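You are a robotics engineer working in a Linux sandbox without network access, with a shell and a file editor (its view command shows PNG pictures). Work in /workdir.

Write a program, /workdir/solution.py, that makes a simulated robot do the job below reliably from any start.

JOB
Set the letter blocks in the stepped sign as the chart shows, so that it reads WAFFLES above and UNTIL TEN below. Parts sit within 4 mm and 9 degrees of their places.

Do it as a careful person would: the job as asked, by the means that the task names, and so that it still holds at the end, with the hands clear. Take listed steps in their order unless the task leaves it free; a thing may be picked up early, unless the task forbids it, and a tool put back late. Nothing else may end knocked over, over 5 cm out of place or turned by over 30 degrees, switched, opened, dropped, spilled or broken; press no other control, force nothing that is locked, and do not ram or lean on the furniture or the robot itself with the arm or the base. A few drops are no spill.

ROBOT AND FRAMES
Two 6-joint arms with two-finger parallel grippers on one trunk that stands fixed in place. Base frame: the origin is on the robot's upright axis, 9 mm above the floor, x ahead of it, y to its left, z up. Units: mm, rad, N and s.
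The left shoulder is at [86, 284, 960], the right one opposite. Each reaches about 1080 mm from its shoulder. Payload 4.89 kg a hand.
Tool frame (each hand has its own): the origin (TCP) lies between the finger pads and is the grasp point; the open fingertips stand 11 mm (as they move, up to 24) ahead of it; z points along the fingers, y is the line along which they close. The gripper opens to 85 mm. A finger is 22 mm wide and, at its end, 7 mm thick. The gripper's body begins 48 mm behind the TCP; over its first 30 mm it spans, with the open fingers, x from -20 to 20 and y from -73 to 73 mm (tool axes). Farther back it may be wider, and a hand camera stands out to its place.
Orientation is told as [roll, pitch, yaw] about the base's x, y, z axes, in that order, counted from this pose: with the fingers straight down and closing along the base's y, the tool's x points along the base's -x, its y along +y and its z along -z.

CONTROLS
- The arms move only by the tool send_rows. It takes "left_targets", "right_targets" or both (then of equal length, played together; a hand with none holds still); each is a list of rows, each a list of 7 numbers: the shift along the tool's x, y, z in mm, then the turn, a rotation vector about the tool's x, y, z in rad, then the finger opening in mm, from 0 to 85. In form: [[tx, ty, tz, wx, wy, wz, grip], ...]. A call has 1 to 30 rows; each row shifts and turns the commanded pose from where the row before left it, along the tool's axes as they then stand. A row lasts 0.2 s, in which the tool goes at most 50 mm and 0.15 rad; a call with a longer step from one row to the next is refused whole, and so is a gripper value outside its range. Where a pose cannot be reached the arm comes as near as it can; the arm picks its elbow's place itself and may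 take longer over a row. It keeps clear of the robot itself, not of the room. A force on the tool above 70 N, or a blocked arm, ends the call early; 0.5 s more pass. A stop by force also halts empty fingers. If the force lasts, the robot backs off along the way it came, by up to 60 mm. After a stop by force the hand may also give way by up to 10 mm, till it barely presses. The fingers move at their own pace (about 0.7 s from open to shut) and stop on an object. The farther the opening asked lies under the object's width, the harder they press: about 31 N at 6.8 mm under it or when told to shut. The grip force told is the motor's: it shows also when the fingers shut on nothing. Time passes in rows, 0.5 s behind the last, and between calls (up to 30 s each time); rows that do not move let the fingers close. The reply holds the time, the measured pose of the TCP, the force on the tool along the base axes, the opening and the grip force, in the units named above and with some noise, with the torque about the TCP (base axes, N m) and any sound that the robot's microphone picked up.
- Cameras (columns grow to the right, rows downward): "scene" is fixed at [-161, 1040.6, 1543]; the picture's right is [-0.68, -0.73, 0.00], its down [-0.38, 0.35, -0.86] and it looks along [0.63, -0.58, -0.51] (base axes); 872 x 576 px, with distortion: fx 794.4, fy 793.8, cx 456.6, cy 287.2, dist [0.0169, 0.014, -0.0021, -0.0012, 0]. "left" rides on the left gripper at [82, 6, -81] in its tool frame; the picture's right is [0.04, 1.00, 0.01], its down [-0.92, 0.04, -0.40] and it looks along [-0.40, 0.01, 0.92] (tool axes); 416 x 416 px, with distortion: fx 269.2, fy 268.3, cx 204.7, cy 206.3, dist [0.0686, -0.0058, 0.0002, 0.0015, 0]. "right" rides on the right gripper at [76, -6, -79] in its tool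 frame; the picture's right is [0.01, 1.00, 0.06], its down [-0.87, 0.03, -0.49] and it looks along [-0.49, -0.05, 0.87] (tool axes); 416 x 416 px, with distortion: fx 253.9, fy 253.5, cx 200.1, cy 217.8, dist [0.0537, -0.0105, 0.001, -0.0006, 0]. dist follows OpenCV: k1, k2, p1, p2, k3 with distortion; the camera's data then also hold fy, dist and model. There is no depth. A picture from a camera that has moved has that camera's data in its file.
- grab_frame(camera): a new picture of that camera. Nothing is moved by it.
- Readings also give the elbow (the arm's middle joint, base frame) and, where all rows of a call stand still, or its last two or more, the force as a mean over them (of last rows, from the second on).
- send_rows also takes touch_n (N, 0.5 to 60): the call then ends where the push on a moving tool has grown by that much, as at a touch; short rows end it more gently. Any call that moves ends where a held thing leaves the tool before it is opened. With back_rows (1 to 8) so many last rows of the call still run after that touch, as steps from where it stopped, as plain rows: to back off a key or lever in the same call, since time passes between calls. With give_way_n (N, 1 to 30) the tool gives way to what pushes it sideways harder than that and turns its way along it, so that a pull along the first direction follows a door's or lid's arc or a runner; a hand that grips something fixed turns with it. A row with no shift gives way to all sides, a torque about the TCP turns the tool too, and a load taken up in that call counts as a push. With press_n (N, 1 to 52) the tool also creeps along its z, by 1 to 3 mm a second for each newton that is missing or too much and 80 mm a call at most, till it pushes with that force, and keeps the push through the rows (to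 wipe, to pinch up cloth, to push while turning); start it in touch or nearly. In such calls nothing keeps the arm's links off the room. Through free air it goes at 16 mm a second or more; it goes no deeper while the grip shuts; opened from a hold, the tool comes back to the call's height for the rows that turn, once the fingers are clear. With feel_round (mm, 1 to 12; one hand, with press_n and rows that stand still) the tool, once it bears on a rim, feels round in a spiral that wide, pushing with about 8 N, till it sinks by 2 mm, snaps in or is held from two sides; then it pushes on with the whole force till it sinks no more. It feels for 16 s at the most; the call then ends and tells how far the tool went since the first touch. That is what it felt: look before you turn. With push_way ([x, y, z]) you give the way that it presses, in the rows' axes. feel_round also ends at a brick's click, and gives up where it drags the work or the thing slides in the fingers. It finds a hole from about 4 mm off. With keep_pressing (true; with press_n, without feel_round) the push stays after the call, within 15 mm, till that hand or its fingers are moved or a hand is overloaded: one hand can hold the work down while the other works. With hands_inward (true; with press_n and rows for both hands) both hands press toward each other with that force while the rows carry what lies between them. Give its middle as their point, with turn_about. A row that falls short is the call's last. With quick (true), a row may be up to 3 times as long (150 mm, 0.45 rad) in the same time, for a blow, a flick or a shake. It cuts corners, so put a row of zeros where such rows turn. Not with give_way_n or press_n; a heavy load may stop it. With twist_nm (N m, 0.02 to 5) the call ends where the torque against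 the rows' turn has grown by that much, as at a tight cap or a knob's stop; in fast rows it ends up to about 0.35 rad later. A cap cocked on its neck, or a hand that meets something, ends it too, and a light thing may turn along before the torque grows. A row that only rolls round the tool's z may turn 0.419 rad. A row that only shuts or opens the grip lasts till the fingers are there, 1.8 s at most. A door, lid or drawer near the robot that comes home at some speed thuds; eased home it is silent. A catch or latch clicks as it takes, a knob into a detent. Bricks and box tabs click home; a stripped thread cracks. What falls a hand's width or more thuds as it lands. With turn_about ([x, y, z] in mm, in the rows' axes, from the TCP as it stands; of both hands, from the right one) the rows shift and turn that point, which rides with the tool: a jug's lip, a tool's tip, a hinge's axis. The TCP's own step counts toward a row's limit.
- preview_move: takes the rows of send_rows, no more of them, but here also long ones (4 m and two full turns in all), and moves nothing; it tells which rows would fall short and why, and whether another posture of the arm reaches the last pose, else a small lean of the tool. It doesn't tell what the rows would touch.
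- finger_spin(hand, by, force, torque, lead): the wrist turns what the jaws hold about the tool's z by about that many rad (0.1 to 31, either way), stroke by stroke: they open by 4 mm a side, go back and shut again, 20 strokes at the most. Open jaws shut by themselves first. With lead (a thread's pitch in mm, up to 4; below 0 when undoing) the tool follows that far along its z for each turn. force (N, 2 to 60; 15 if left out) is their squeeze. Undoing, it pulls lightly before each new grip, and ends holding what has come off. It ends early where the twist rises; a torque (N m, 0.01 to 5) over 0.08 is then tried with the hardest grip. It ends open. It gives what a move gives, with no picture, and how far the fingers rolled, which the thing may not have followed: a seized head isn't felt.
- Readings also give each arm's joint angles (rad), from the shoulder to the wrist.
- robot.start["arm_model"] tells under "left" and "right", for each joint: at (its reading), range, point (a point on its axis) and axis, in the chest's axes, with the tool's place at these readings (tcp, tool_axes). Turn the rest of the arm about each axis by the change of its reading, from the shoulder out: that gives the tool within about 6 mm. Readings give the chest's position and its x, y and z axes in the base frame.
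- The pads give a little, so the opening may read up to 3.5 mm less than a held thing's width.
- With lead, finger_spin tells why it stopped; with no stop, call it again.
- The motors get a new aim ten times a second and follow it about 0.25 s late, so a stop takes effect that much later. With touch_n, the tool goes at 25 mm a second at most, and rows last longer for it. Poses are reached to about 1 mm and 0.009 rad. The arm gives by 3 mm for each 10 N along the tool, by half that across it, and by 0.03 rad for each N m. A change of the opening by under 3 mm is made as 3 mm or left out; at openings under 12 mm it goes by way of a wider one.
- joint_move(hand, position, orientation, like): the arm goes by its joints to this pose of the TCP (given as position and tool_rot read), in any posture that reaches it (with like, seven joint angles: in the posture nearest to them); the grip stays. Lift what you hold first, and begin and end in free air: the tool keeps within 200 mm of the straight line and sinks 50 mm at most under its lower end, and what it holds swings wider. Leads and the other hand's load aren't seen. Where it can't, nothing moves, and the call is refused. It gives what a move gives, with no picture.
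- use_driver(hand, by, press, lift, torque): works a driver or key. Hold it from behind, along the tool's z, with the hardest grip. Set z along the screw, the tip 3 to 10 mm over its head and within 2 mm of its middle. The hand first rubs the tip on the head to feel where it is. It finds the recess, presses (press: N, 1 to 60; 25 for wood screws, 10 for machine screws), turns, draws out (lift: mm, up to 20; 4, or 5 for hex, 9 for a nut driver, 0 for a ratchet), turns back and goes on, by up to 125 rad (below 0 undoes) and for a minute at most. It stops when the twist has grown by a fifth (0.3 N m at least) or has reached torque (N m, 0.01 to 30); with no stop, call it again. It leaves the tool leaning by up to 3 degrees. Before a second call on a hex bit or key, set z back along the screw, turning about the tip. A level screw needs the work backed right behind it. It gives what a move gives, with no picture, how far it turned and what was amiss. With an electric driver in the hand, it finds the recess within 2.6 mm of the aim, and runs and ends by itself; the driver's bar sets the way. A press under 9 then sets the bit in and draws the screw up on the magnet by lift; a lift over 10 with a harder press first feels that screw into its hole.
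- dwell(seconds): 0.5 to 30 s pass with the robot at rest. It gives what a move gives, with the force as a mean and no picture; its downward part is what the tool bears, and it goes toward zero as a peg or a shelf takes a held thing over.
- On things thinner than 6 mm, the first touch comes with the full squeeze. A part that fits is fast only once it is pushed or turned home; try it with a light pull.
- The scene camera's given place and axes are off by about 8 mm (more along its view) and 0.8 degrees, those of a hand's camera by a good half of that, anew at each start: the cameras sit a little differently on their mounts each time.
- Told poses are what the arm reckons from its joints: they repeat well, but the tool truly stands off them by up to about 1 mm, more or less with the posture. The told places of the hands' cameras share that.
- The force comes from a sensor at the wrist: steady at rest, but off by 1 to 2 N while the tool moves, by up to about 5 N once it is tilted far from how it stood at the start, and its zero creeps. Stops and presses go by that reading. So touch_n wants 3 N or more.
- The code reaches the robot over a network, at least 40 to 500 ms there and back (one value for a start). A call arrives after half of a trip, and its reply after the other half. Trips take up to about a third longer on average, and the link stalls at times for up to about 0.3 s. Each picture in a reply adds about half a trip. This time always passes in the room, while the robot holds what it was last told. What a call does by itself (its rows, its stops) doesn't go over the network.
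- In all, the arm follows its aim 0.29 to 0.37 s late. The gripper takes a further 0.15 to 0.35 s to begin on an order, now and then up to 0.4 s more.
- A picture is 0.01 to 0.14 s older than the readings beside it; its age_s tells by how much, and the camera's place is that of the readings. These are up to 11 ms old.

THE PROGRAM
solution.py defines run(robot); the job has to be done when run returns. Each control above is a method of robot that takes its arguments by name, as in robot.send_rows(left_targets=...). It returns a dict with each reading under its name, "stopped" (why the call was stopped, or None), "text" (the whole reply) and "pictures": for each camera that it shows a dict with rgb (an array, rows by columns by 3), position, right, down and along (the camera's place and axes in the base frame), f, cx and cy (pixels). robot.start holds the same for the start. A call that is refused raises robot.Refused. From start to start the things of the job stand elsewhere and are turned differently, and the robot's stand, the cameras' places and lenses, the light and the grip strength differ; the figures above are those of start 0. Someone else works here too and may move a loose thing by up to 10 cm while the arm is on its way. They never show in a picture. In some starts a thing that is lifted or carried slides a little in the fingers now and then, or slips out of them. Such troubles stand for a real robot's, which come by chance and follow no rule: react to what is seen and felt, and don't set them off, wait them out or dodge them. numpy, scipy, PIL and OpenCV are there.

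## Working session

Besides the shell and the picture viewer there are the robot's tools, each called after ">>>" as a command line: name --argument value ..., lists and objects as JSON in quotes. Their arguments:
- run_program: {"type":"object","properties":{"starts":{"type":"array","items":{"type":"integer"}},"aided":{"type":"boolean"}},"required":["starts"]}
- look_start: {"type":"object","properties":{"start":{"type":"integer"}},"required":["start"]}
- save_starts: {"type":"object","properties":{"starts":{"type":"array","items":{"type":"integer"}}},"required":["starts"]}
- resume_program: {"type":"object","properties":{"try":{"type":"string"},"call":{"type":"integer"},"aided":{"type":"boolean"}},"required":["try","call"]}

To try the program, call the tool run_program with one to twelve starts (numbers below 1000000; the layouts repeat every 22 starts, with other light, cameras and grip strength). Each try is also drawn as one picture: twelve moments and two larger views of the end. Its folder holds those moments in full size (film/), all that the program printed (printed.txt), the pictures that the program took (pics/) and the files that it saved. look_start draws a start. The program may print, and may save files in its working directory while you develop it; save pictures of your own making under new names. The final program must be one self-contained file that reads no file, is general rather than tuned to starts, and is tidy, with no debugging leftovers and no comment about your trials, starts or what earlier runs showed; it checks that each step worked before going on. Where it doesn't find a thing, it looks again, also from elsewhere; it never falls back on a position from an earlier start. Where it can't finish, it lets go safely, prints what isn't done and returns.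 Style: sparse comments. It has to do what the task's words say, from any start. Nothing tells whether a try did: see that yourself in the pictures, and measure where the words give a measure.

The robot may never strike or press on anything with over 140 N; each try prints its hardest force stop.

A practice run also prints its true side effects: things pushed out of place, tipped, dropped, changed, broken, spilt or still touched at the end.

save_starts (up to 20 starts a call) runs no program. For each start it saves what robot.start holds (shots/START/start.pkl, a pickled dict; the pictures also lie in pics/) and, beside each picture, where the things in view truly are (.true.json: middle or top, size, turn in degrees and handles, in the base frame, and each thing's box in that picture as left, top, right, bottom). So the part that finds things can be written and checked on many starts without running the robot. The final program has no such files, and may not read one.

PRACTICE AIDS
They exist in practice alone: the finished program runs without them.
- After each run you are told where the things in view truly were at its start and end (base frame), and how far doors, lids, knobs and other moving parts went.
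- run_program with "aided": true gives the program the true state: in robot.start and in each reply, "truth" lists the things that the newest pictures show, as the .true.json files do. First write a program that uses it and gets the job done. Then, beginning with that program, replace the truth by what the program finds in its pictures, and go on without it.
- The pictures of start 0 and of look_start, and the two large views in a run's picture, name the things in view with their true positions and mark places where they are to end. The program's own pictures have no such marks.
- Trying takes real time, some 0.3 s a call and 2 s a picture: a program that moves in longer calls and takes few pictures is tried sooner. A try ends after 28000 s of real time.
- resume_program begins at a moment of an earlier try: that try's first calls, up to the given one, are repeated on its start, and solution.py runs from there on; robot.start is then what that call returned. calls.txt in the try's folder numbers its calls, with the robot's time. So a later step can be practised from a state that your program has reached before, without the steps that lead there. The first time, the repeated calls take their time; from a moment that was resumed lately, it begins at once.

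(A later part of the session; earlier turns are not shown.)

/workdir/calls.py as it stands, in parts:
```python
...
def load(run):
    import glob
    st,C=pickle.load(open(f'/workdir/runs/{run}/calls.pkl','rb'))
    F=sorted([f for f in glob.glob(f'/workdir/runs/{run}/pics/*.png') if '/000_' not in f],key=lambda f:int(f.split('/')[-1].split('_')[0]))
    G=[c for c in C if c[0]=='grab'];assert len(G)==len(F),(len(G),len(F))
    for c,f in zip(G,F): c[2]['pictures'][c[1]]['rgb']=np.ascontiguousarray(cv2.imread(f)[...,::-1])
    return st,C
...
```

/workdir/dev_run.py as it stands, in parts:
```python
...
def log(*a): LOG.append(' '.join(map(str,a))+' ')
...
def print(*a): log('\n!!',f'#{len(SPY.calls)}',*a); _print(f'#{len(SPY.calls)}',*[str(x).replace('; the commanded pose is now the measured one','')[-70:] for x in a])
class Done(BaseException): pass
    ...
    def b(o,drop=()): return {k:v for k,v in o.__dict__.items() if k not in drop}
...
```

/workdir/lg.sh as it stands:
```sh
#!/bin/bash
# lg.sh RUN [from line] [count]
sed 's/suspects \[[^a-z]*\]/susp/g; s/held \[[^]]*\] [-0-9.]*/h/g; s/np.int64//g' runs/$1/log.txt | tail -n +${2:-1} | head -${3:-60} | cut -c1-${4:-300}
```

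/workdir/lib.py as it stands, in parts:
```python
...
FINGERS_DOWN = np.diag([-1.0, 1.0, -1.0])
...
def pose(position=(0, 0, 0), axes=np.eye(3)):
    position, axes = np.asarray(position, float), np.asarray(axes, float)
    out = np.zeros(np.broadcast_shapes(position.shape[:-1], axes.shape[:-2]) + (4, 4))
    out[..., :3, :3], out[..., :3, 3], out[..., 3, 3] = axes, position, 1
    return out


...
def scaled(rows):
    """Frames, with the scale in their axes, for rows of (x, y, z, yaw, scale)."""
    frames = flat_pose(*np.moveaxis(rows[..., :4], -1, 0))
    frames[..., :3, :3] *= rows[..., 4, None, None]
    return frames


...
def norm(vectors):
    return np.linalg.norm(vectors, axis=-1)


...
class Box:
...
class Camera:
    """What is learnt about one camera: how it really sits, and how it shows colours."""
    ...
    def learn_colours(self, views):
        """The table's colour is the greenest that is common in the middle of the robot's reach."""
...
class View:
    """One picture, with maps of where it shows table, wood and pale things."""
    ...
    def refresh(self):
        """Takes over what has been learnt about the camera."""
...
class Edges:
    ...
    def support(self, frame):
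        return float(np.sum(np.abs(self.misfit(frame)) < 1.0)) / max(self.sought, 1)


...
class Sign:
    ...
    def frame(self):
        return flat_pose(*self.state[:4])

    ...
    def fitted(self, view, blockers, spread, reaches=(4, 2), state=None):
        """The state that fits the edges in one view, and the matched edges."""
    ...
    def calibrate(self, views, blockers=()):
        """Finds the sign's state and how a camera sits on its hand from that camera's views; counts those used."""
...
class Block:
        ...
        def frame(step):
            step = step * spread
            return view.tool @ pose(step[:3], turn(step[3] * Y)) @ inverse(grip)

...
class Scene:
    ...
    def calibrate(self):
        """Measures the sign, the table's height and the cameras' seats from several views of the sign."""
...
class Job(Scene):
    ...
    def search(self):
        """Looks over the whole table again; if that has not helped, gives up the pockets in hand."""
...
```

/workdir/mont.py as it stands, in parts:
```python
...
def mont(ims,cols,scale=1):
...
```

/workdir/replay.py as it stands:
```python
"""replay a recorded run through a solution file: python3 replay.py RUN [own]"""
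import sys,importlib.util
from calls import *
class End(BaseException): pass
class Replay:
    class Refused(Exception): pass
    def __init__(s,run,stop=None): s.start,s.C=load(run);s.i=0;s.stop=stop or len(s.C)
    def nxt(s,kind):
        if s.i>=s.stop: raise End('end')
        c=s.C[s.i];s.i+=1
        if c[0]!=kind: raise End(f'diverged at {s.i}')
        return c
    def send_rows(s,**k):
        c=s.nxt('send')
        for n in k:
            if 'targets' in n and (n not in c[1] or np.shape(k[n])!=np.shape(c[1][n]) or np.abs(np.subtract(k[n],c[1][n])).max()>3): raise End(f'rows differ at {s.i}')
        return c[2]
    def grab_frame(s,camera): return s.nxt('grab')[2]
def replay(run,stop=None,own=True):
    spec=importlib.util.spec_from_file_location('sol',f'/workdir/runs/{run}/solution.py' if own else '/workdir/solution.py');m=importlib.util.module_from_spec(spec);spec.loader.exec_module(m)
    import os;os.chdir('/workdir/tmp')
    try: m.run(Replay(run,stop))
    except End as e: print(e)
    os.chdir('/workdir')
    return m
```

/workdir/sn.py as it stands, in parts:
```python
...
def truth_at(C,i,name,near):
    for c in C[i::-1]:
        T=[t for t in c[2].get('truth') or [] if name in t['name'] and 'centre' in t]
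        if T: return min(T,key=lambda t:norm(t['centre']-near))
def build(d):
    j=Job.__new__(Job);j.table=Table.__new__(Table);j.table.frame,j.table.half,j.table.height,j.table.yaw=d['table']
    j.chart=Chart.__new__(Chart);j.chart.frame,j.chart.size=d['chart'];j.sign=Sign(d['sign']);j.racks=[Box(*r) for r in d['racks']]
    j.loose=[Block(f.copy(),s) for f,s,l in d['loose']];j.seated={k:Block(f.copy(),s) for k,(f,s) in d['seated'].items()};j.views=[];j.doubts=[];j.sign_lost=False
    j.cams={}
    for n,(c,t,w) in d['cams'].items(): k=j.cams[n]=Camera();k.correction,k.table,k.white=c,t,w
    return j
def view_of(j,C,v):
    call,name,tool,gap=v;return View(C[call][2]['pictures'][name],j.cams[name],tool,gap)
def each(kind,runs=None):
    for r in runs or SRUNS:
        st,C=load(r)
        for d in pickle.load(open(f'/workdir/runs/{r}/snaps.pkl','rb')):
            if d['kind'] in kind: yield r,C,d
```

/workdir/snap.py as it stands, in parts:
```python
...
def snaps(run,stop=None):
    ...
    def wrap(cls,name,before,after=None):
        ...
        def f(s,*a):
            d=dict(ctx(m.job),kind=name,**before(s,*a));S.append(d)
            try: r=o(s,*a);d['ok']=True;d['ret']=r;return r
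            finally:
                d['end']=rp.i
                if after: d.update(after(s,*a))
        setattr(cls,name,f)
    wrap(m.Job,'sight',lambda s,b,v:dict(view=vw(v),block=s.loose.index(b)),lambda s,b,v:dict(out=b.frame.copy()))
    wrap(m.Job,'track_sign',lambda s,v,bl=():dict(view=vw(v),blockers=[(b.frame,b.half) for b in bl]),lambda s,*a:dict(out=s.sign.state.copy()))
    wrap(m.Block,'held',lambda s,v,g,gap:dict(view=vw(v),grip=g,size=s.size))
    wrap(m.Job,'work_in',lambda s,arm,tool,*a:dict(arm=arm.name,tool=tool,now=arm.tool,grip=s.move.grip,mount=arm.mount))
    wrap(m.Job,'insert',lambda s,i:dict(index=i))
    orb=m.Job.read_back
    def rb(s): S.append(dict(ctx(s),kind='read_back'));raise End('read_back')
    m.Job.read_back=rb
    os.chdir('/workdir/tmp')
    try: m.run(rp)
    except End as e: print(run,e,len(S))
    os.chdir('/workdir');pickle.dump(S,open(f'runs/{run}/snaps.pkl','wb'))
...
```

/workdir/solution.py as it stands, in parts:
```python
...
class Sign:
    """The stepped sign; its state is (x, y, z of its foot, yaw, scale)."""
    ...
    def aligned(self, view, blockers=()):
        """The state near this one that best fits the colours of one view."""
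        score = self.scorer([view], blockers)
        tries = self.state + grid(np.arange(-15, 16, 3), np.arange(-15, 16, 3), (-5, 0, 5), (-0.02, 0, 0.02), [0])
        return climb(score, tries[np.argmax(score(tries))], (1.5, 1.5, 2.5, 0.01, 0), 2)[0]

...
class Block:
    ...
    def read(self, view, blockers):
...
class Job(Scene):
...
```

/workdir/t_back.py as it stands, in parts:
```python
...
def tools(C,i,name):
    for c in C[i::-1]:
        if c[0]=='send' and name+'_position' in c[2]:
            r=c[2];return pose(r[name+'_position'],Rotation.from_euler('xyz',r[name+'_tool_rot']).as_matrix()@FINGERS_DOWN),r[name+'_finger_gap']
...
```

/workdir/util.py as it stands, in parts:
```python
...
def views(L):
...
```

>>> run_program --starts '[132,134,135,136,139,145]' --aided true

```text
start 132: the program ran to its end; ended at 744 s after 304 calls; force stops 0; side effects: none; picture: runs/021_start132/film.png
truly, at the start (base frame, mm): stepped sign middle [874.0, 208.0, 760.0], turned 101.0 degrees; letter n block middle [862.0, 559.0, 754.0], turned 125.0 degrees; letter f block middle [840.0, 444.0, 754.0], turned -9.0 degrees; letter s block middle [722.0, 690.0, 754.0], turned -140.0 degrees; letter f block middle [716.0, 319.0, 754.0], turned -150.0 degrees; letter l block middle [958.0, 543.0, 754.0], turned -108.0 degrees; letter w block middle [509.0, 518.0, 754.0], turned -94.0 degrees; letter t block middle [550.0, 387.0, 754.0], turned 131.0 degrees; letter t block middle [622.0, 165.0, 754.0], turned -67.0 degrees; letter a block middle [642.0, 8.0, 754.0], turned 43.0 degrees; letter n block middle [714.0, 123.0, 754.0], turned -106.0 degrees; letter l block middle [967.0, -55.0, 754.0], turned -145.0 degrees; letter e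 block middle [714.0, -108.0, 754.0], turned -143.0 degrees; letter i block middle [769.0, 162.0, 754.0], turned 142.0 degrees; letter u block middle [669.0, -43.0, 754.0], turned 3.0 degrees; letter e block middle [679.0, 81.0, 754.0], turned -102.0 degrees
truly, at the end (base frame, mm): stepped sign middle [874.0, 208.0, 760.0], turned 101.0 degrees; letter n block middle [872.0, 351.0, 767.0], turned 102.0 degrees; letter f block middle [848.0, 203.0, 800.0], turned 101.0 degrees; letter s block middle [828.0, 306.0, 800.0], turned 101.0 degrees; letter f block middle [855.0, 168.0, 800.0], turned 101.0 degrees; letter l block middle [900.0, 213.0, 767.0], turned 101.0 degrees; letter w block middle [869.0, 99.0, 800.0], turned 101.0 degrees; letter t block middle [886.0, 282.0, 767.0], turned 102.0 degrees; letter t block middle [913.0, 144.0, 767.0], turned 101.0 degrees; letter a block middle [862.0, 134.0, 800.0], turned 102.0 degrees; letter n block middle [920.0, 109.0, 767.0], turned 101.0 degrees; letter l block middle [842.0, 237.0, 800.0], turned 101.0 degrees; letter e block middle [879.0, 316.0, 767.0], turned 102.0 degrees; letter i block middle [906.0, 178.0, 767.0], turned 102.0 degrees; letter u block middle [926.0, 75.0, 767.0], turned 101.0 degrees; letter e block middle [835.0, 272.0, 800.0], turned 101.0 degrees
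#304 open [] cpu 64

start 134: the program ran to its end; ended at 3129 s after 1400 calls; force stops 0; side effects: none; picture: runs/021_start134/film.png
truly, at the start (base frame, mm): stepped sign middle [889.0, 14.0, 763.0], turned 87.0 degrees; letter n block middle [808.0, 183.0, 756.0], turned 132.0 degrees; letter f block middle [969.0, 304.0, 756.0], turned 4.0 degrees; letter s block middle [644.0, 418.0, 756.0], turned 136.0 degrees; letter f block middle [711.0, 150.0, 756.0], turned 163.0 degrees; letter l block middle [654.0, 321.0, 756.0], turned -102.0 degrees; letter w block middle [946.0, 354.0, 756.0], turned 21.0 degrees; letter t block middle [895.0, 457.0, 756.0], turned -11.0 degrees; letter t block middle [926.0, 218.0, 756.0], turned 22.0 degrees; letter a block middle [711.0, -138.0, 756.0], turned -164.0 degrees; letter n block middle [774.0, 17.0, 756.0], turned -19.0 degrees; letter l block middle [1016.0, -198.0, 756.0], turned 169.0 degrees; letter e block middle [672.0, -313.0, 756.0], turned 89.0 degrees; letter i block middle [1045.0, -151.0, 756.0], turned -62.0 degrees; letter u block middle [939.0, -346.0, 756.0], turned 114.0 degrees; letter e block middle [828.0, -435.0, 756.0], turned 63.0 degrees
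truly, at the end (base frame, mm): stepped sign middle [889.0, 14.0, 763.0], turned 87.0 degrees; letter n block middle [923.0, 160.0, 769.0], turned 87.0 degrees; letter f block middle [861.0, -22.0, 804.0], turned 87.0 degrees; letter s block middle [868.0, 125.0, 804.0], turned 87.0 degrees; letter f block middle [862.0, 15.0, 804.0], turned 87.0 degrees; letter l block middle [916.0, 13.0, 769.0], turned 87.0 degrees; letter w block middle [857.0, -94.0, 804.0], turned 87.0 degrees; letter t block middle [920.0, 87.0, 769.0], turned 87.0 degrees; letter t block middle [913.0, -60.0, 769.0], turned 88.0 degrees; letter a block middle [858.0, -57.0, 804.0], turned 87.0 degrees; letter n block middle [676.0, -17.0, 756.0], turned -90.0 degrees; letter l block middle [864.0, 53.0, 804.0], turned 87.0 degrees; letter e block middle [865.0, 90.0, 804.0], turned 87.0 degrees; letter i block middle [914.0, -23.0, 769.0], turned 88.0 degrees; letter u block middle [676.0, 75.0, 756.0], turned 0.0 degrees; letter e block middle [921.0, 123.0, 769.0], turned 87.0 degrees
truly, parts that move: lobby door handle turns from 0 (shut) to 45 (open) degrees: -0 at the start, -0 to -0 on the way, -0 at the end
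#255 Setback: the sign is no longer where it was
#281 Setback: the sign is no longer where it was
#307 Setback: the sign is no longer where it was
#333 Setback: the sign is no longer where it was
#359 Setback: the sign is no longer where it was
#400 Setback: the sign is no longer where it was
#426 Setback: the sign is no longer where it was
#452 Setback: the sign is no longer where it was
#478 Setback: the sign is no longer where it was
#504 Setback: the sign is no longer where it was
#530 Setback: the sign is no longer where it was
#556 Setback: the sign is no longer where it was
#582 Setback: the sign is no longer where it was
#608 Setback: the sign is no longer where it was
#634 Setback: the sign is no longer where it was
#660 Setback: the sign is no longer where it was
#686 Setback: the sign is no longer where it was
#712 Setback: the sign is no longer where it was
#738 Setback: the sign is no longer where it was
#764 Setback: the sign is no longer where it was
#790 Setback: the sign is no longer where it was
#816 Setback: the sign is no longer where it was
#842 Setback: the sign is no longer where it was
#868 Setback: the sign is no longer where it was
#894 Setback: the sign is no longer where it was
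#920 Setback: the sign is no longer where it was
#946 Setback: the sign is no longer where it was
#972 Setback: the sign is no longer where it was
#998 Setback: the sign is no longer where it was
#1024 Setback: the sign is no longer where it was
#1400 open [np.int64(1), np.int64(0)] cpu 235

start 135: the program ran to its end; ended at 1522 s after 538 calls; force stops 0; side effects: none; picture: runs/021_start135/film.png
truly, at the start (base frame, mm): stepped sign middle [861.0, 282.0, 761.0], turned -69.0 degrees; letter n block middle [711.0, 208.0, 754.0], turned 29.0 degrees; letter f block middle [1016.0, 526.0, 754.0], turned -7.0 degrees; letter s block middle [886.0, 634.0, 754.0], turned -129.0 degrees; letter f block middle [911.0, 422.0, 754.0], turned 102.0 degrees; letter l block middle [625.0, 406.0, 754.0], turned -102.0 degrees; letter w block middle [674.0, 669.0, 754.0], turned -50.0 degrees; letter t block middle [675.0, 275.0, 754.0], turned 101.0 degrees; letter t block middle [727.0, 353.0, 754.0], turned -82.0 degrees; letter a block middle [727.0, -150.0, 754.0], turned 88.0 degrees; letter n block middle [920.0, -167.0, 754.0], turned 39.0 degrees; letter l block middle [1006.0, 50.0, 754.0], turned -86.0 degrees; letter e block middle [768.0, 235.0, 754.0], turned -106.0 degrees; letter i block middle [1072.0, -90.0, 754.0], turned -138.0 degrees; letter u block middle [759.0, -63.0, 754.0], turned -103.0 degrees; letter e block middle [862.0, 74.0, 754.0], turned 89.0 degrees
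truly, at the end (base frame, mm): stepped sign middle [860.0, 282.0, 761.0], turned -69.0 degrees; letter n block middle [711.0, 208.0, 754.0], turned 29.0 degrees; letter f block middle [872.0, 324.0, 801.0], turned -69.0 degrees; letter s block middle [923.0, 191.0, 801.0], turned -68.0 degrees; letter f block middle [885.0, 291.0, 801.0], turned -69.0 degrees; letter l block middle [898.0, 257.0, 801.0], turned -69.0 degrees; letter w block middle [846.0, 390.0, 801.0], turned -69.0 degrees; letter t block middle [862.0, 206.0, 768.0], turned -69.0 degrees; letter t block middle [809.0, 339.0, 768.0], turned -69.0 degrees; letter a block middle [859.0, 357.0, 801.0], turned -68.0 degrees; letter n block middle [888.0, 140.0, 768.0], turned -69.0 degrees; letter l block middle [836.0, 271.0, 768.0], turned -69.0 degrees; letter e block middle [875.0, 172.0, 768.0], turned -69.0 degrees; letter i block middle [1072.0, -90.0, 754.0], turned -138.0 degrees; letter u block middle [783.0, 405.0, 768.0], turned -69.0 degrees; letter e block middle [911.0, 225.0, 801.0], turned -69.0 degrees
#538 open [np.int64(3), np.int64(1)] cpu 149

start 136: the program ran to its end; ended at 690 s after 290 calls; force stops 0; side effects: none; picture: runs/021_start136/film.png
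truly, at the start (base frame, mm): stepped sign middle [700.0, 494.0, 767.0], turned -54.0 degrees; letter n block middle [354.0, 675.0, 760.0], turned -7.0 degrees; letter f block middle [598.0, 361.0, 760.0], turned 113.0 degrees; letter s block middle [678.0, 804.0, 760.0], turned -165.0 degrees; letter f block middle [450.0, 881.0, 760.0], turned -83.0 degrees; letter l block middle [676.0, 686.0, 760.0], turned -16.0 degrees; letter w block middle [736.0, 613.0, 760.0], turned 70.0 degrees; letter t block middle [537.0, 426.0, 760.0], turned -160.0 degrees; letter t block middle [677.0, 366.0, 760.0], turned 103.0 degrees; letter a block middle [751.0, 90.0, 760.0], turned -51.0 degrees; letter n block middle [1004.0, 373.0, 760.0], turned 134.0 degrees; letter l block middle [707.0, 319.0, 760.0], turned -44.0 degrees; letter e block middle [891.0, 365.0, 760.0], turned -73.0 degrees; letter i block middle [770.0, 19.0, 760.0], turned -40.0 degrees; letter u block middle [1054.0, 182.0, 760.0], turned -121.0 degrees; letter e block middle [949.0, 124.0, 760.0], turned 2.0 degrees
truly, at the end (base frame, mm): stepped sign middle [700.0, 494.0, 767.0], turned -54.0 degrees; letter n block middle [767.0, 355.0, 774.0], turned -55.0 degrees; letter f block middle [723.0, 511.0, 810.0], turned -55.0 degrees; letter s block middle [789.0, 418.0, 810.0], turned -54.0 degrees; letter f block middle [701.0, 541.0, 810.0], turned -55.0 degrees; letter l block middle [745.0, 479.0, 810.0], turned -55.0 degrees; letter w block middle [656.0, 602.0, 810.0], turned -54.0 degrees; letter t block middle [634.0, 539.0, 774.0], turned -54.0 degrees; letter t block middle [722.0, 417.0, 774.0], turned -54.0 degrees; letter a block middle [680.0, 571.0, 810.0], turned -54.0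 degrees; letter n block middle [612.0, 570.0, 774.0], turned -54.0 degrees; letter l block middle [677.0, 478.0, 774.0], turned -54.0 degrees; letter e block middle [744.0, 386.0, 774.0], turned -54.0 degrees; letter i block middle [655.0, 509.0, 774.0], turned -54.0 degrees; letter u block middle [590.0, 601.0, 774.0], turned -54.0 degrees; letter e block middle [767.0, 448.0, 810.0], turned -54.0 degrees
#290 open [] cpu 71

start 139: the program ran to its end; ended at 708 s after 298 calls; force stops 0; side effects: none; picture: runs/021_start139/film.png
truly, at the start (base frame, mm): stepped sign middle [802.0, 261.0, 771.0], turned -176.0 degrees; letter n block middle [796.0, 598.0, 764.0], turned -46.0 degrees; letter f block middle [641.0, 479.0, 764.0], turned -171.0 degrees; letter s block middle [637.0, 333.0, 764.0], turned -144.0 degrees; letter f block middle [702.0, 67.0, 764.0], turned 130.0 degrees; letter l block middle [865.0, 581.0, 764.0], turned -79.0 degrees; letter w block middle [964.0, 354.0, 764.0], turned 148.0 degrees; letter t block middle [879.0, 127.0, 764.0], turned 33.0 degrees; letter t block middle [1057.0, 438.0, 764.0], turned 27.0 degrees; letter a block middle [702.0, 146.0, 764.0], turned -130.0 degrees; letter n block middle [1054.0, -150.0, 764.0], turned 118.0 degrees; letter l block middle [804.0, 33.0, 764.0], turned 49.0 degrees; letter e block middle [776.0, 72.0, 764.0], turned -13.0 degrees; letter i block middle [816.0, -38.0, 764.0], turned -70.0 degrees; letter u block middle [957.0, 130.0, 764.0], turned -126.0 degrees; letter e block middle [750.0, 36.0, 764.0], turned -11.0 degrees
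truly, at the end (base frame, mm): stepped sign middle [802.0, 261.0, 771.0], turned -176.0 degrees; letter n block middle [910.0, 295.0, 778.0], turned -176.0 degrees; letter f block middle [804.0, 234.0, 812.0], turned -176.0 degrees; letter s block middle [694.0, 227.0, 812.0], turned -176.0 degrees; letter f block middle [840.0, 236.0, 812.0], turned -176.0 degrees; letter l block middle [801.0, 288.0, 778.0], turned -176.0 degrees; letter w block middle [913.0, 241.0, 812.0], turned -176.0 degrees; letter t block middle [873.0, 293.0, 778.0], turned -176.0 degrees; letter t block middle [727.0, 283.0, 778.0], turned -176.0 degrees; letter a block middle [878.0, 239.0, 812.0], turned -176.0 degrees; letter n block middle [654.0, 278.0, 778.0], turned -177.0 degrees; letter l block middle [767.0, 231.0, 812.0], turned -176.0 degrees; letter e block middle [691.0, 280.0, 778.0], turned -176.0 degrees; letter i block middle [838.0, 290.0, 778.0], turned -176.0 degrees; letter u block middle [946.0, 297.0, 778.0], turned -177.0 degrees; letter e block middle [730.0, 229.0, 812.0], turned -176.0 degrees
#298 open [] cpu 98

start 145: the program ran to its end; ended at 1181 s after 461 calls; force stops 0; side effects: none; picture: runs/021_start145/film.png
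truly, at the start (base frame, mm): stepped sign middle [885.0, 32.0, 762.0], turned 4.0 degrees; letter n block middle [912.0, 132.0, 755.0], turned 27.0 degrees; letter f block middle [765.0, 164.0, 755.0], turned -14.0 degrees; letter s block middle [785.0, 589.0, 755.0], turned -10.0 degrees; letter f block middle [832.0, 127.0, 755.0], turned 54.0 degrees; letter l block middle [922.0, 258.0, 755.0], turned -46.0 degrees; letter w block middle [751.0, 244.0, 755.0], turned 137.0 degrees; letter t block middle [949.0, 213.0, 755.0], turned -128.0 degrees; letter t block middle [859.0, 213.0, 755.0], turned 61.0 degrees; letter a block middle [748.0, -105.0, 755.0], turned 69.0 degrees; letter n block middle [1048.0, -340.0, 755.0], turned 148.0 degrees; letter l block middle [803.0, -335.0, 755.0], turned 77.0 degrees; letter e block middle [948.0, -48.0, 755.0], turned -24.0 degrees; letter i block middle [1018.0, -210.0, 755.0], turned 57.0 degrees; letter u block middle [884.0, -329.0, 755.0], turned -33.0 degrees; letter e block middle [878.0, -62.0, 755.0], turned 157.0 degrees
truly, at the end (base frame, mm): stepped sign middle [885.0, 32.0, 762.0], turned 4.0 degrees; letter n block middle [1036.0, 13.0, 769.0], turned 3.0 degrees; letter f block middle [883.0, 60.0, 805.0], turned 4.0 degrees; letter s block middle [995.0, 66.0, 805.0], turned 4.0 degrees; letter f block middle [845.0, 58.0, 805.0], turned 3.0 degrees; letter l block middle [921.0, 62.0, 805.0], turned 4.0 degrees; letter w block middle [771.0, 53.0, 805.0], turned 4.0 degrees; letter t block middle [812.0, 0.0, 769.0], turned 3.0 degrees; letter t block middle [962.0, 9.0, 769.0], turned 4.0 degrees; letter a block middle [808.0, 54.0, 805.0], turned 3.0 degrees; letter n block middle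 [774.0, -3.0, 769.0], turned 4.0 degrees; letter l block middle [887.0, 4.0, 769.0], turned 4.0 degrees; letter e block middle [998.0, 11.0, 769.0], turned 4.0 degrees; letter i block middle [849.0, 2.0, 769.0], turned 4.0 degrees; letter u block middle [736.0, -5.0, 769.0], turned 4.0 degrees; letter e block middle [958.0, 65.0, 805.0], turned 4.0 degrees
#134 Setback: t arrive (stopped in row 10 (left hand): the held thing left the tool)
#461 open [] cpu 162
```

```bash
cd /workdir && ./lg.sh 021_start134 1 400 200 | sed -n '12,26p'; echo; ./lg.sh 021_start135 1 40 170 | grep -v "ok [01]\...  *$"; python3 calls.py 021_start134 250 262 q
```

```text
!! #255 Setback: the sign is no longer where it was h 0.85 cov 0 down -0.1 see 0.5 0.01 0.95 sign 0.89 
#272 N1 r c0.5 w11 t8 tw0.0 F see 0.2 0.00 0.94 h 0.79 sign 0.86 sign 0.50 
!! #281 Setback: the sign is no longer where it was h 0.78 cov 0 down -0.3 see 0.8 0.01 0.95 sign 0.91 
#298 N1 r c0.6 w11 t8 tw0.0 F see 0.3 0.00 0.95 h 0.85 sign 0.88 sign 0.46 
!! #307 Setback: the sign is no longer where it was h 0.81 cov 0 down -0.1 see 0.9 0.00 0.96 sign 0.88 
#324 N1 r c0.5 w11 t8 tw0.0 F see 0.1 0.00 0.95 h 0.82 sign 0.85 sign 0.41 
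!! #333 Setback: the sign is no longer where it was h 0.79 cov 0 down -0.1 see 0.6 0.00 0.95 sign 0.89 
#350 N1 r c0.6 w11 t8 tw0.0 F see 0.2 0.00 0.92 h 0.78 sign 0.86 sign 0.39 
!! #359 Setback: the sign is no longer where it was h 0.82 cov 0 down -0.1 see 0.7 0.00 0.96 sign 0.88 
#376 N8 l c0.2 w11 t1 tw0.0 F see 0.8 0.01 0.95 h 0.82 sign 0.81 sign 0.78 in -0.2 ok 0.88 
#390 U0 r c0.8 w11 t1 tw0.0 F see 2.0 0.01 0.94 h 0.76 sign 0.87 sign 0.38 
!! #400 Setback: the sign is no longer where it was h 0.76 cov 0 down -0.3 see 0.4 0.00 0.95 sign 0.88 
#417 U0 r c0.1 w11 t1 tw0.0 F see 0.2 0.00 0.95 h 0.80 sign 0.85 sign 0.34 
!! #426 Setback: the sign is no longer where it was h 0.78 cov 0 down -0.2 see 0.6 0.00 0.95 sign 0.89 
#443 U0 r c0.1 w11 t1 tw0.0 F see 0.1 0.00 0.95 h 0.75 sign 0.78 sign 0.34 

cal [4, 4] [[860.64 282.2  732.43   5.08   0.94]
 [859.73 281.96 732.68   5.09   0.94]] susp 6 askew [710. 209. 769.] [-0.54 -1.   -0.57 -0.53 -1.03 -0.6  -0.57 -0.58] [] askew [727. 349. 758.] [ 0.85  0.87  0.85  0.87 
#118 N8 r c4.4 w30 t15 tw0.0 [741.  72.] see 0.7 0.02 0.85 h 0.66 cov 0 down 0.1 see 0.4 0.00 0.85 
#171 L4 l c4.7 w30 t30 tw0.0 [790. 731.] see 1.6 0.04 0.87 h 0.74 cov 0 down 0.1 see 1.1 0.02 0.90 
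#195 T2 l c3.0 w11 t1 tw0.0 [790. 731.] see 0.3 0.00 0.99 h 0.82 cov 0 down -0.3 see 0.3 0.00 0.99 
#219 U0 l c0.0 w11 t1 tw0.0 F see 0.5 0.00 0.97 h 0.75 sign 0.96 sign 0.90 in 0.6 ok 0.98 sign 0.92 susp 5 askew [911. 421. 758.] [1.15 1.13 0.83 1.13 0.79 0.76 0.79 0.73
#482 F11 l c4.3 w11 t30 tw0.0 [785.  83.] see 0.8 0.01 0.95 h 0.62 cov 0 down -0.1 see 0.9 0.00 1.00 
back UTLTENWAFFLES 2 [] 0.84 [1.12 0.04] 
!! #538 open [(3), (1)] cpu 149 
```

View /workdir/tmp/m.png

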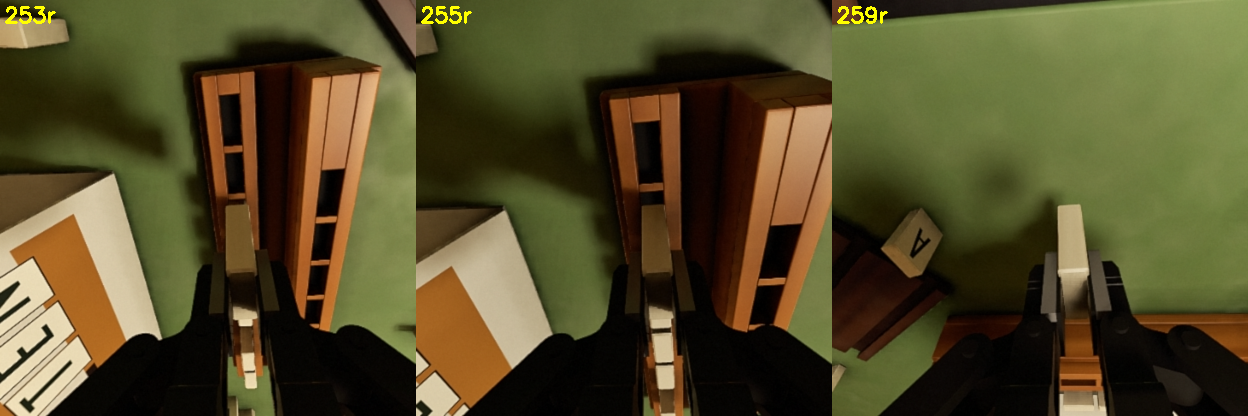

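```bash
cd /workdir && ./lg.sh 021_start134 1 3 120; (python3 -c "
from snap import *
snaps('021_start134',430);snaps('021_start132');snaps('021_start136')" &  python3 -c "
from snap import *
snaps('021_start139');snaps('021_start145')"; wait); cat > t_x.py <<'E'
from sn import *
np.set_printoptions(precision=2,suppress=True,linewidth=200)
for r,C,d in each(['track_sign'],['021_start134']):
    j=build(d);v=view_of(j,C,d['view']);bl=[Box(*b) for b in d['blockers']]+[b.box for b in j.blocks]
    sg=truth_at(C,d['i']-1,'sign',j.sign.state[:3]);A=j.sign.frame[:3,:3]
    err=lambda s:np.r_[(s[:3]+[0,0,31*s[4]]-sg['centre'])@A,(np.degrees(s[3])-sg['yaw']+180)%360-180]
    s0=j.sign.state.copy();s0[2]=j.table.height
    if d['i'] in range(270,375): continue
    print(d['i'],d['view'][1][0],end=' ')
    for z in (0.2,1.5):
        s,e=j.sign.fitted(v,bl,(2,2,z,0.01),(5,3,2),s0);print(err(s),f'{e.support(scaled(s)):.2f}',end='  ')
    print()
print(d['cams']['left'][0],d['cams']['right'][0],sg['size'],d['sign'][4])
E
python3 t_x.py
```

```text
cal [4, 4] [[888.41  14.62 732.48   1.52   0.97]
 [889.17  14.19 734.98   1.53   0.94]] susp 1 askew [ 676. -313.  757.] [0.24 0.24 0.33 0.22 0.28 0.23 0.72 0.74] [0. 0.
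#134 L4 l c1.7 w11 t30 tw0.0 F see 0.7 0.03 0.97 h 0.96 sign 0.94 sign 0.93 in -0.5 ok 0.94 
Traceback (most recent call last):
  File "/workdir/runs/021_start139/solution.py", line 1916, in run
    job=Job(SPY); job.work(); job.withdraw()
                  ~~~~~~~~^^
  File "/workdir/runs/021_start139/solution.py", line 1867, in work
    if setbacks > 7 or not any(step() for step in steps):
                           ~~~^^^^^^^^^^^^^^^^^^^^^^^^^^
  File "/workdir/runs/021_start139/solution.py", line 1867, in <genexpr>
    if setbacks > 7 or not any(step() for step in steps):
                               ~~~~^^
  File "/workdir/runs/021_start139/solution.py", line 1784, in fill
    self.transfer(min(moves, key=lambda move: move.cost), index)
    ~~~~~~~~~~~~~^^^^^^^^^^^^^^^^^^^^^^^^^^^^^^^^^^^^^^^^^^^^^^^
  File "/workdir/runs/021_start139/solution.py", line 1768, in transfer
    self.insert(index)
    ~~~~~~~~~~~^^^^^^^
  File "/workdir/snap.py", line 19, in f
    try: r=o(s,*a);d['ok']=True;d['ret']=r;return r
           ~^^^^^^
  File "/workdir/runs/021_start139/solution.py", line 1745, in insert
    self.track_sign(self.carry(self.sign.seat(index)), [block.box], 0.55)
    ~~~~~~~~~~~~~~~^^^^^^^^^^^^^^^^^^^^^^^^^^^^^^^^^^^^^^^^^^^^^^^^^^^^^^
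  File "/workdir/snap.py", line 18, in f
    d=dict(ctx(m.job),kind=name,**before(s,*a));S.append(d)
                                  ~~~~~~^^^^^^
TypeError: snaps.<locals>.<lambda>() takes from 2 to 3 positional arguments but 4 were given
Traceback (most recent call last):
  File "/workdir/runs/021_start145/solution.py", line 1916, in run
    job=Job(SPY); job.work(); job.withdraw()
                  ~~~~~~~~^^
  File "/workdir/runs/021_start145/solution.py", line 1867, in work
    if setbacks > 7 or not any(step() for step in steps):
                           ~~~^^^^^^^^^^^^^^^^^^^^^^^^^^
  File "/workdir/runs/021_start145/solution.py", line 1867, in <genexpr>
    if setbacks > 7 or not any(step() for step in steps):
                               ~~~~^^
  File "/workdir/runs/021_start145/solution.py", line 1784, in fill
    self.transfer(min(moves, key=lambda move: move.cost), index)
    ~~~~~~~~~~~~~^^^^^^^^^^^^^^^^^^^^^^^^^^^^^^^^^^^^^^^^^^^^^^^
  File "/workdir/runs/021_start145/solution.py", line 1768, in transfer
    self.insert(index)
    ~~~~~~~~~~~^^^^^^^
  File "/workdir/snap.py", line 19, in f
    try: r=o(s,*a);d['ok']=True;d['ret']=r;return r
           ~^^^^^^
  File "/workdir/runs/021_start145/solution.py", line 1745, in insert
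    self.track_sign(self.carry(self.sign.seat(index)), [block.box], 0.55)
    ~~~~~~~~~~~~~~~^^^^^^^^^^^^^^^^^^^^^^^^^^^^^^^^^^^^^^^^^^^^^^^^^^^^^^
  File "/workdir/snap.py", line 18, in f
    d=dict(ctx(m.job),kind=name,**before(s,*a));S.append(d)
                                  ~~~~~~^^^^^^
TypeError: snaps.<locals>.<lambda>() takes from 2 to 3 positional arguments but 4 were given
Traceback (most recent call last):
  File "/workdir/runs/021_start134/solution.py", line 1916, in run
    job=Job(SPY); job.work(); job.withdraw()
                  ~~~~~~~~^^
  File "/workdir/runs/021_start134/solution.py", line 1867, in work
    if setbacks > 7 or not any(step() for step in steps):
                           ~~~^^^^^^^^^^^^^^^^^^^^^^^^^^
  File "/workdir/runs/021_start134/solution.py", line 1867, in <genexpr>
    if setbacks > 7 or not any(step() for step in steps):
                               ~~~~^^
  File "/workdir/runs/021_start134/solution.py", line 1784, in fill
    self.transfer(min(moves, key=lambda move: move.cost), index)
    ~~~~~~~~~~~~~^^^^^^^^^^^^^^^^^^^^^^^^^^^^^^^^^^^^^^^^^^^^^^^
  File "/workdir/runs/021_start134/solution.py", line 1768, in transfer
    self.insert(index)
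    ~~~~~~~~~~~^^^^^^^
  File "/workdir/snap.py", line 19, in f
    try: r=o(s,*a);d['ok']=True;d['ret']=r;return r
           ~^^^^^^
  File "/workdir/runs/021_start134/solution.py", line 1745, in insert
    self.track_sign(self.carry(self.sign.seat(index)), [block.box], 0.55)
    ~~~~~~~~~~~~~~~^^^^^^^^^^^^^^^^^^^^^^^^^^^^^^^^^^^^^^^^^^^^^^^^^^^^^^
  File "/workdir/snap.py", line 18, in f
    d=dict(ctx(m.job),kind=name,**before(s,*a));S.append(d)
                                  ~~~~~~^^^^^^
TypeError: snaps.<locals>.<lambda>() takes from 2 to 3 positional arguments but 4 were given
Traceback (most recent call last):
  File "/workdir/runs/021_start132/solution.py", line 1916, in run
    job=Job(SPY); job.work(); job.withdraw()
                  ~~~~~~~~^^
  File "/workdir/runs/021_start132/solution.py", line 1867, in work
    if setbacks > 7 or not any(step() for step in steps):
                           ~~~^^^^^^^^^^^^^^^^^^^^^^^^^^
  File "/workdir/runs/021_start132/solution.py", line 1867, in <genexpr>
    if setbacks > 7 or not any(step() for step in steps):
                               ~~~~^^
  File "/workdir/runs/021_start132/solution.py", line 1784, in fill
    self.transfer(min(moves, key=lambda move: move.cost), index)
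    ~~~~~~~~~~~~~^^^^^^^^^^^^^^^^^^^^^^^^^^^^^^^^^^^^^^^^^^^^^^^
  File "/workdir/runs/021_start132/solution.py", line 1768, in transfer
    self.insert(index)
    ~~~~~~~~~~~^^^^^^^
  File "/workdir/snap.py", line 19, in f
    try: r=o(s,*a);d['ok']=True;d['ret']=r;return r
           ~^^^^^^
  File "/workdir/runs/021_start132/solution.py", line 1745, in insert
    self.track_sign(self.carry(self.sign.seat(index)), [block.box], 0.55)
    ~~~~~~~~~~~~~~~^^^^^^^^^^^^^^^^^^^^^^^^^^^^^^^^^^^^^^^^^^^^^^^^^^^^^^
  File "/workdir/snap.py", line 18, in f
    d=dict(ctx(m.job),kind=name,**before(s,*a));S.append(d)
                                  ~~~~~~^^^^^^
TypeError: snaps.<locals>.<lambda>() takes from 2 to 3 positional arguments but 4 were given
Traceback (most recent call last):
  File "/workdir/runs/021_start136/solution.py", line 1916, in run
    job=Job(SPY); job.work(); job.withdraw()
                  ~~~~~~~~^^
  File "/workdir/runs/021_start136/solution.py", line 1867, in work
    if setbacks > 7 or not any(step() for step in steps):
                           ~~~^^^^^^^^^^^^^^^^^^^^^^^^^^
  File "/workdir/runs/021_start136/solution.py", line 1867, in <genexpr>
    if setbacks > 7 or not any(step() for step in steps):
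                               ~~~~^^
  File "/workdir/runs/021_start136/solution.py", line 1784, in fill
    self.transfer(min(moves, key=lambda move: move.cost), index)
    ~~~~~~~~~~~~~^^^^^^^^^^^^^^^^^^^^^^^^^^^^^^^^^^^^^^^^^^^^^^^
  File "/workdir/runs/021_start136/solution.py", line 1768, in transfer
    self.insert(index)
    ~~~~~~~~~~~^^^^^^^
  File "/workdir/snap.py", line 19, in f
    try: r=o(s,*a);d['ok']=True;d['ret']=r;return r
           ~^^^^^^
  File "/workdir/runs/021_start136/solution.py", line 1745, in insert
    self.track_sign(self.carry(self.sign.seat(index)), [block.box], 0.55)
    ~~~~~~~~~~~~~~~^^^^^^^^^^^^^^^^^^^^^^^^^^^^^^^^^^^^^^^^^^^^^^^^^^^^^^
  File "/workdir/snap.py", line 18, in f
    d=dict(ctx(m.job),kind=name,**before(s,*a));S.append(d)
                                  ~~~~~~^^^^^^
TypeError: snaps.<locals>.<lambda>() takes from 2 to 3 positional arguments but 4 were givenTraceback (most recent call last):
  File "/workdir/t_x.py", line 13, in <module>
    print(d['cams']['left'][0],d['cams']['right'][0],sg['size'],d['sign'][4])
          ^
NameError: name 'd' is not defined. Did you mean: 'id'?
```

```bash
cd /workdir && python3 - <<'E'
s=open('snap.py').read()
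s=s.replace("lambda s,v,bl=():","lambda s,v,bl=(),*a:").replace("    wrap(m.Job,'work_in'","    if isinstance(m.Job.__dict__['work_in'],staticmethod): ow=m.Job.work_in;m.Job.work_in=lambda s,*a:ow(*a)\n    wrap(m.Job,'work_in'")
open('snap.py','w').write(s)
E
cat > t_cal2.py <<'E'
"""replays the calibration of a run and draws the matched edges"""
from replay import *
import importlib.util,os
run=sys.argv[1]
spec=importlib.util.spec_from_file_location('sol',f'/workdir/runs/{run}/solution.py');m=importlib.util.module_from_spec(spec);spec.loader.exec_module(m)
rp=Replay(run,60);m._print=lambda *a:None;oc=m.Sign.calibrate;ims={}
def cal(s,views):
    fits=[s.fitted(v,(),(5,5,8,0.02),(4,3,2),s.aligned(v)) for v in views]
    r=oc(s,views);print(rp.i,r,s.state*[1,1,1,1,100],views[0].camera.correction*[1,1,1,1e3,1e3,1e3],[(e.sought,round(e.support(m.scaled(st)),2),round(e.support(m.scaled(s.state)),2)) for st,e in fits])
    for v,(st,e) in zip(views,fits):
        im=v.rgb[...,::-1].copy()
        for p in e.found: im[int(round(p[1])),int(round(p[0]))]=(255,255,0)
        ims[v]=im
    return r
m.Sign.calibrate=cal
os.chdir('tmp')
try: m.run(rp)
except End as e: pass
cv2.imwrite('m.png',mont(list(ims.values()),4,0.9))
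print([t for c in rp.C[:30] for t in c[2].get('truth') or [] if 'sign' in t['name']][0])
E
python3 t_cal2.py 021_start134 2>&1 | tail -12
```

```text
13 1 [890.22   9.8  735.     1.52  96.75] [-0.06 -0.04 -0.07 -5.63  6.97  0.02] [(471, 0.0, 1.0)]
15 2 [888.49  14.21 730.68   1.52  97.31] [ 1.76  3.2   1.62 -8.9  10.02  1.98] [(471, 0.0, 1.0), (460, 0.0, 1.0)]
17 3 [888.41  14.35 731.22   1.52  96.99] [ 1.72  3.07  2.07 -9.46 10.2   0.7 ] [(471, 1.0, 1.0), (459, 1.0, 1.0), (451, 1.0, 1.0)]
20 4 [888.41  14.62 732.48   1.52  96.65] [ 1.71  3.65  1.96 -8.58 10.    2.43] [(471, 1.0, 1.0), (459, 0.98, 1.0), (451, 1.0, 1.0), (463, 0.97, 1.0)]
24 1 [886.2   11.08 733.01   1.52  96.74] [-0.01 -0.08  0.04 -1.88 -6.34 -1.79] [(426, 0.14, 0.97)]
26 2 [888.77  13.95 738.56   1.53  94.94] [ 1.   -2.67 -1.15 -2.64 -8.44 -5.92] [(427, 0.02, 0.98), (459, 0.03, 1.0)]
28 3 [889.15  14.13 734.88   1.53  95.13] [ 0.74 -3.64  1.87 -1.65 -7.79 -7.95] [(428, 0.58, 0.98), (459, 0.1, 1.0), (441, 0.43, 1.0)]
30 4 [889.17  14.19 734.98   1.53  93.77] [ 0.61 -3.51  5.74 -0.7  -7.57 -6.42] [(428, 0.83, 0.98), (459, 0.89, 1.0), (441, 0.8, 1.0), (465, 0.89, 1.0)]
{'name': 'stepped sign', 'centre': [889.0, 14.0, 763.0], 'size': [349.0, 97.0, 60.0], 'yaw': 87.0, 'tilt': 0, 'foot_top_z': [732.0, 793.0]}
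```

View /workdir/tmp/m.png

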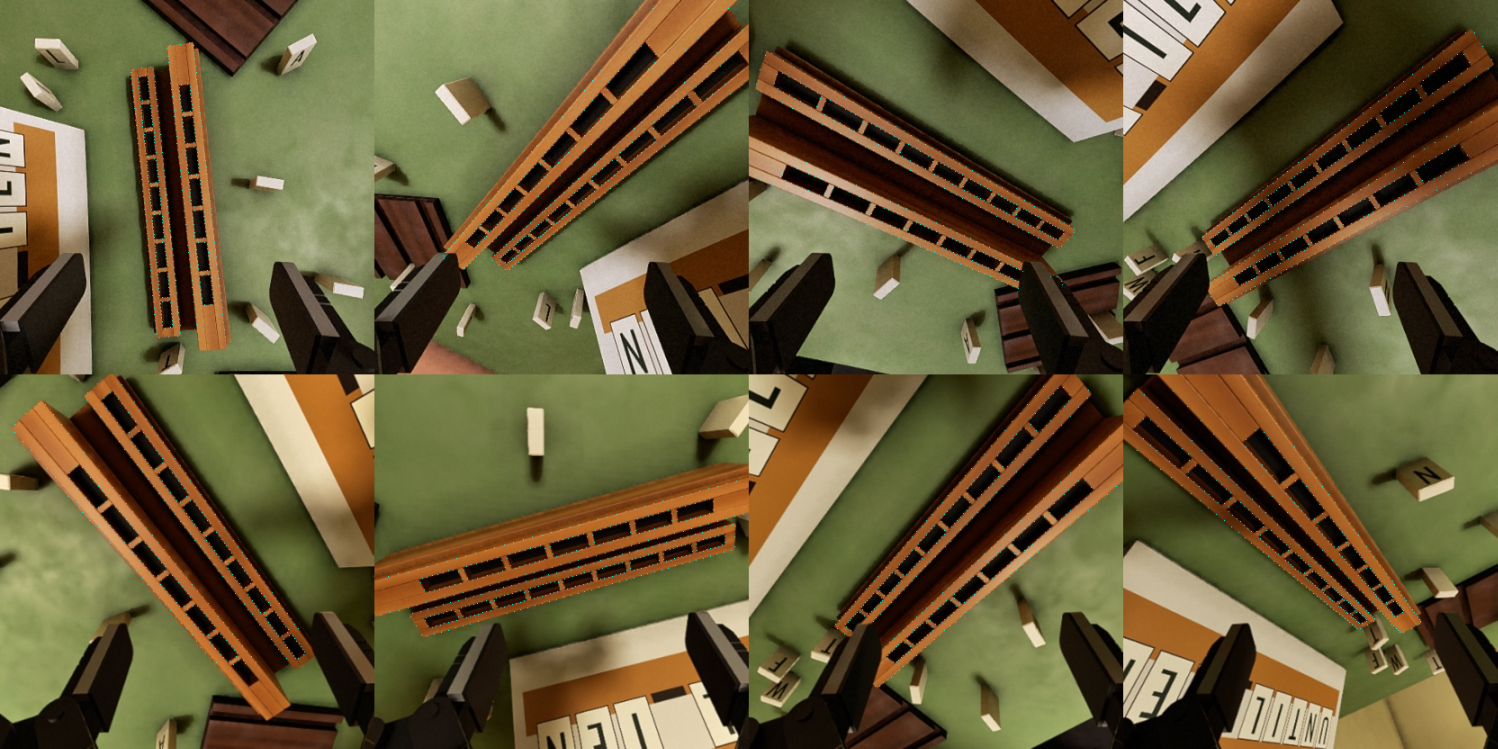

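```bash
cd /workdir && cat > t_cal3.py <<'E'
"""offline calibration on the recorded views: python3 t_cal3.py"""
from sn import *
from t_back import tools
import pickle,os
def grabs(run):
    st,C=load(run);G=[i for i,c in enumerate(C[:70]) if c[0]=='grab']
    sg=[t for c in C[:30] for t in c[2].get('truth') or [] if 'sign' in t['name']][0]
    return [(C[i][1],C[i][2]['pictures'][C[i][1]],*(tools(C,i,C[i][1]) or (pose(st[C[i][1]+'_position'],Rotation.from_euler('xyz',st[C[i][1]+'_tool_rot']).as_matrix()@FINGERS_DOWN),85))) for i in G[:14]],sg
if __name__=='__main__':
  for f in sorted(glob.glob('runs/0[12][0159]*/calls.pkl')):
    run=f.split('/')[1]
    if run<'015': continue
    G,sg=grabs(run);cams={n:Camera() for n in('left','right')};V=[(n,View(p,cams[n],t,g)) for n,p,t,g in G]
    true=np.r_[sg['centre'][:2],sg['foot_top_z'][0],np.radians(sg['yaw']),sg['size'][0]/360];print(run[-3:],end=' ')
    for n in (V[6][0],V[-1][0]):
        cams[n].learn_colours([v for k,v in V if k==n]);[v.refresh() for k,v in V]
        W=[v for k,v in V[6:] if k==n];s=Sign(true);s.calibrate(W);s.calibrate(W)
        print(n[0],np.int32([norm(v.eye-true[:3]-40*Z) for v in W]),f'z{s.state[2]-true[2]:+.1f} s{100*(s.state[4]-true[4]):+.1f}',end='   ')
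    print()
E
python3 t_cal3.py
```

```text
110 l [304 236 241 237 525 374 370] z+0.8 s-0.4   l [304 236 241 237 525 374 370] z+0.7 s-0.4   
111 l [286 233 243 382 444 465 436 525] z+0.3 s+0.1   l [286 233 243 382 444 465 436 525] z+0.3 s+0.1   
112 l [289 242 236 237] z+0.6 s-0.3   r [241 244 387 241] z+1.0 s-0.1   
113 l [307 240 237 236 430 423 342] z-0.6 s+0.4   l [307 240 237 236 430 423 342] z-0.6 s+0.4   
114 Traceback (most recent call last):
  File "/workdir/t_cal3.py", line 15, in <module>
    for n in (V[6][0],V[-1][0]):
              ~^^^
IndexError: list index out of range
```

```bash
cd /workdir && python3 - <<'E'
import glob,re,pickle,numpy as np
for f in sorted(glob.glob('runs/0[12]*/log.txt')):
    t=open(f).read();m=re.search(r'cal \[(\d+), (\d+)\] \[\[([^\]]*)\]\s*\[([^\]]*)\]',t)
    if not m: continue
    st,C=pickle.load(open(f.replace('log.txt','calls.pkl'),'rb'));S=[t for c in C[:30] for t in c[2].get('truth') or [] if 'sign' in t['name']]
    if not S: continue
    sg=S[0];print(f[5:8],f.split('start')[1][:3],m[1],m[2],*[f"z{float(a.split()[2])-sg['foot_top_z'][0]:+.1f} s{100*(float(a.split()[4])-sg['size'][0]/360):+.1f}" for a in (m[3],m[4])],end=' | ')
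E
```

```text
015 110 4 0 z+0.8 s-0.8 z+0.8 s-0.8 | 015 111 4 0 z+0.4 s+0.1 z+0.4 s+0.1 | 015 112 4 4 z+0.6 s+0.1 z+1.0 s+0.1 | 015 113 4 0 z-0.6 s+0.4 z-0.6 s+0.4 | 015 114 0 0 z+7.5 s-1.4 z+7.5 s-1.4 | 015 115 4 4 z+0.2 s+0.7 z-0.7 s-0.3 | 015 116 4 4 z+0.1 s-0.3 z-0.0 s-0.3 | 015 117 4 4 z-0.8 s+0.6 z-1.0 s+0.6 | 015 118 0 0 z-24.0 s+3.9 z-24.0 s+3.9 | 015 119 4 0 z+0.2 s-0.2 z+0.2 s-0.2 | 015 124 0 0 z+15.0 s-2.9 z+9.0 s-1.9 | 016 113 4 4 z-0.6 s+0.4 z+0.4 s+0.4 | 016 115 4 4 z+0.4 s+0.7 z-2.3 s+0.7 | 016 124 4 4 z+1.2 s-0.9 z+1.0 s+0.1 | 019 125 4 4 z-1.0 s+0.7 z-0.2 s-0.3 | 020 123 4 4 z+0.1 s+0.4 z-1.9 s+0.4 | 020 125 4 4 z-0.6 s-0.3 z+0.5 s-0.3 | 020 126 4 4 z-0.0 s-0.3 z-0.4 s+0.7 | 020 127 4 4 z-1.4 s+0.2 z-0.5 s+0.2 | 020 128 4 4 z-0.1 s-1.1 z+1.1 s-0.1 | 020 129 4 4 z-0.5 s-0.4 z-0.2 s-0.4 | 020 130 4 4 z-1.1 s+0.8 z-1.3 s-0.2 | 020 131 4 4 z+0.1 s+0.4 z+0.7 s+0.4 | 021 132 4 4 z-0.7 s+0.2 z+1.2 s+0.2 | 021 134 4 4 z+0.5 s+0.1 z+3.0 s-2.9 | 021 135 4 4 z+0.4 s+0.4 z+0.7 s+0.4 | 021 136 4 4 z-1.0 s-0.4 z-3.7 s-0.4 | 021 139 4 4 z-0.1 s+0.6 z+0.9 s-0.4 | 021 145 4 4 z-0.4 s-0.6 z+0.0 s+0.4 | 
```

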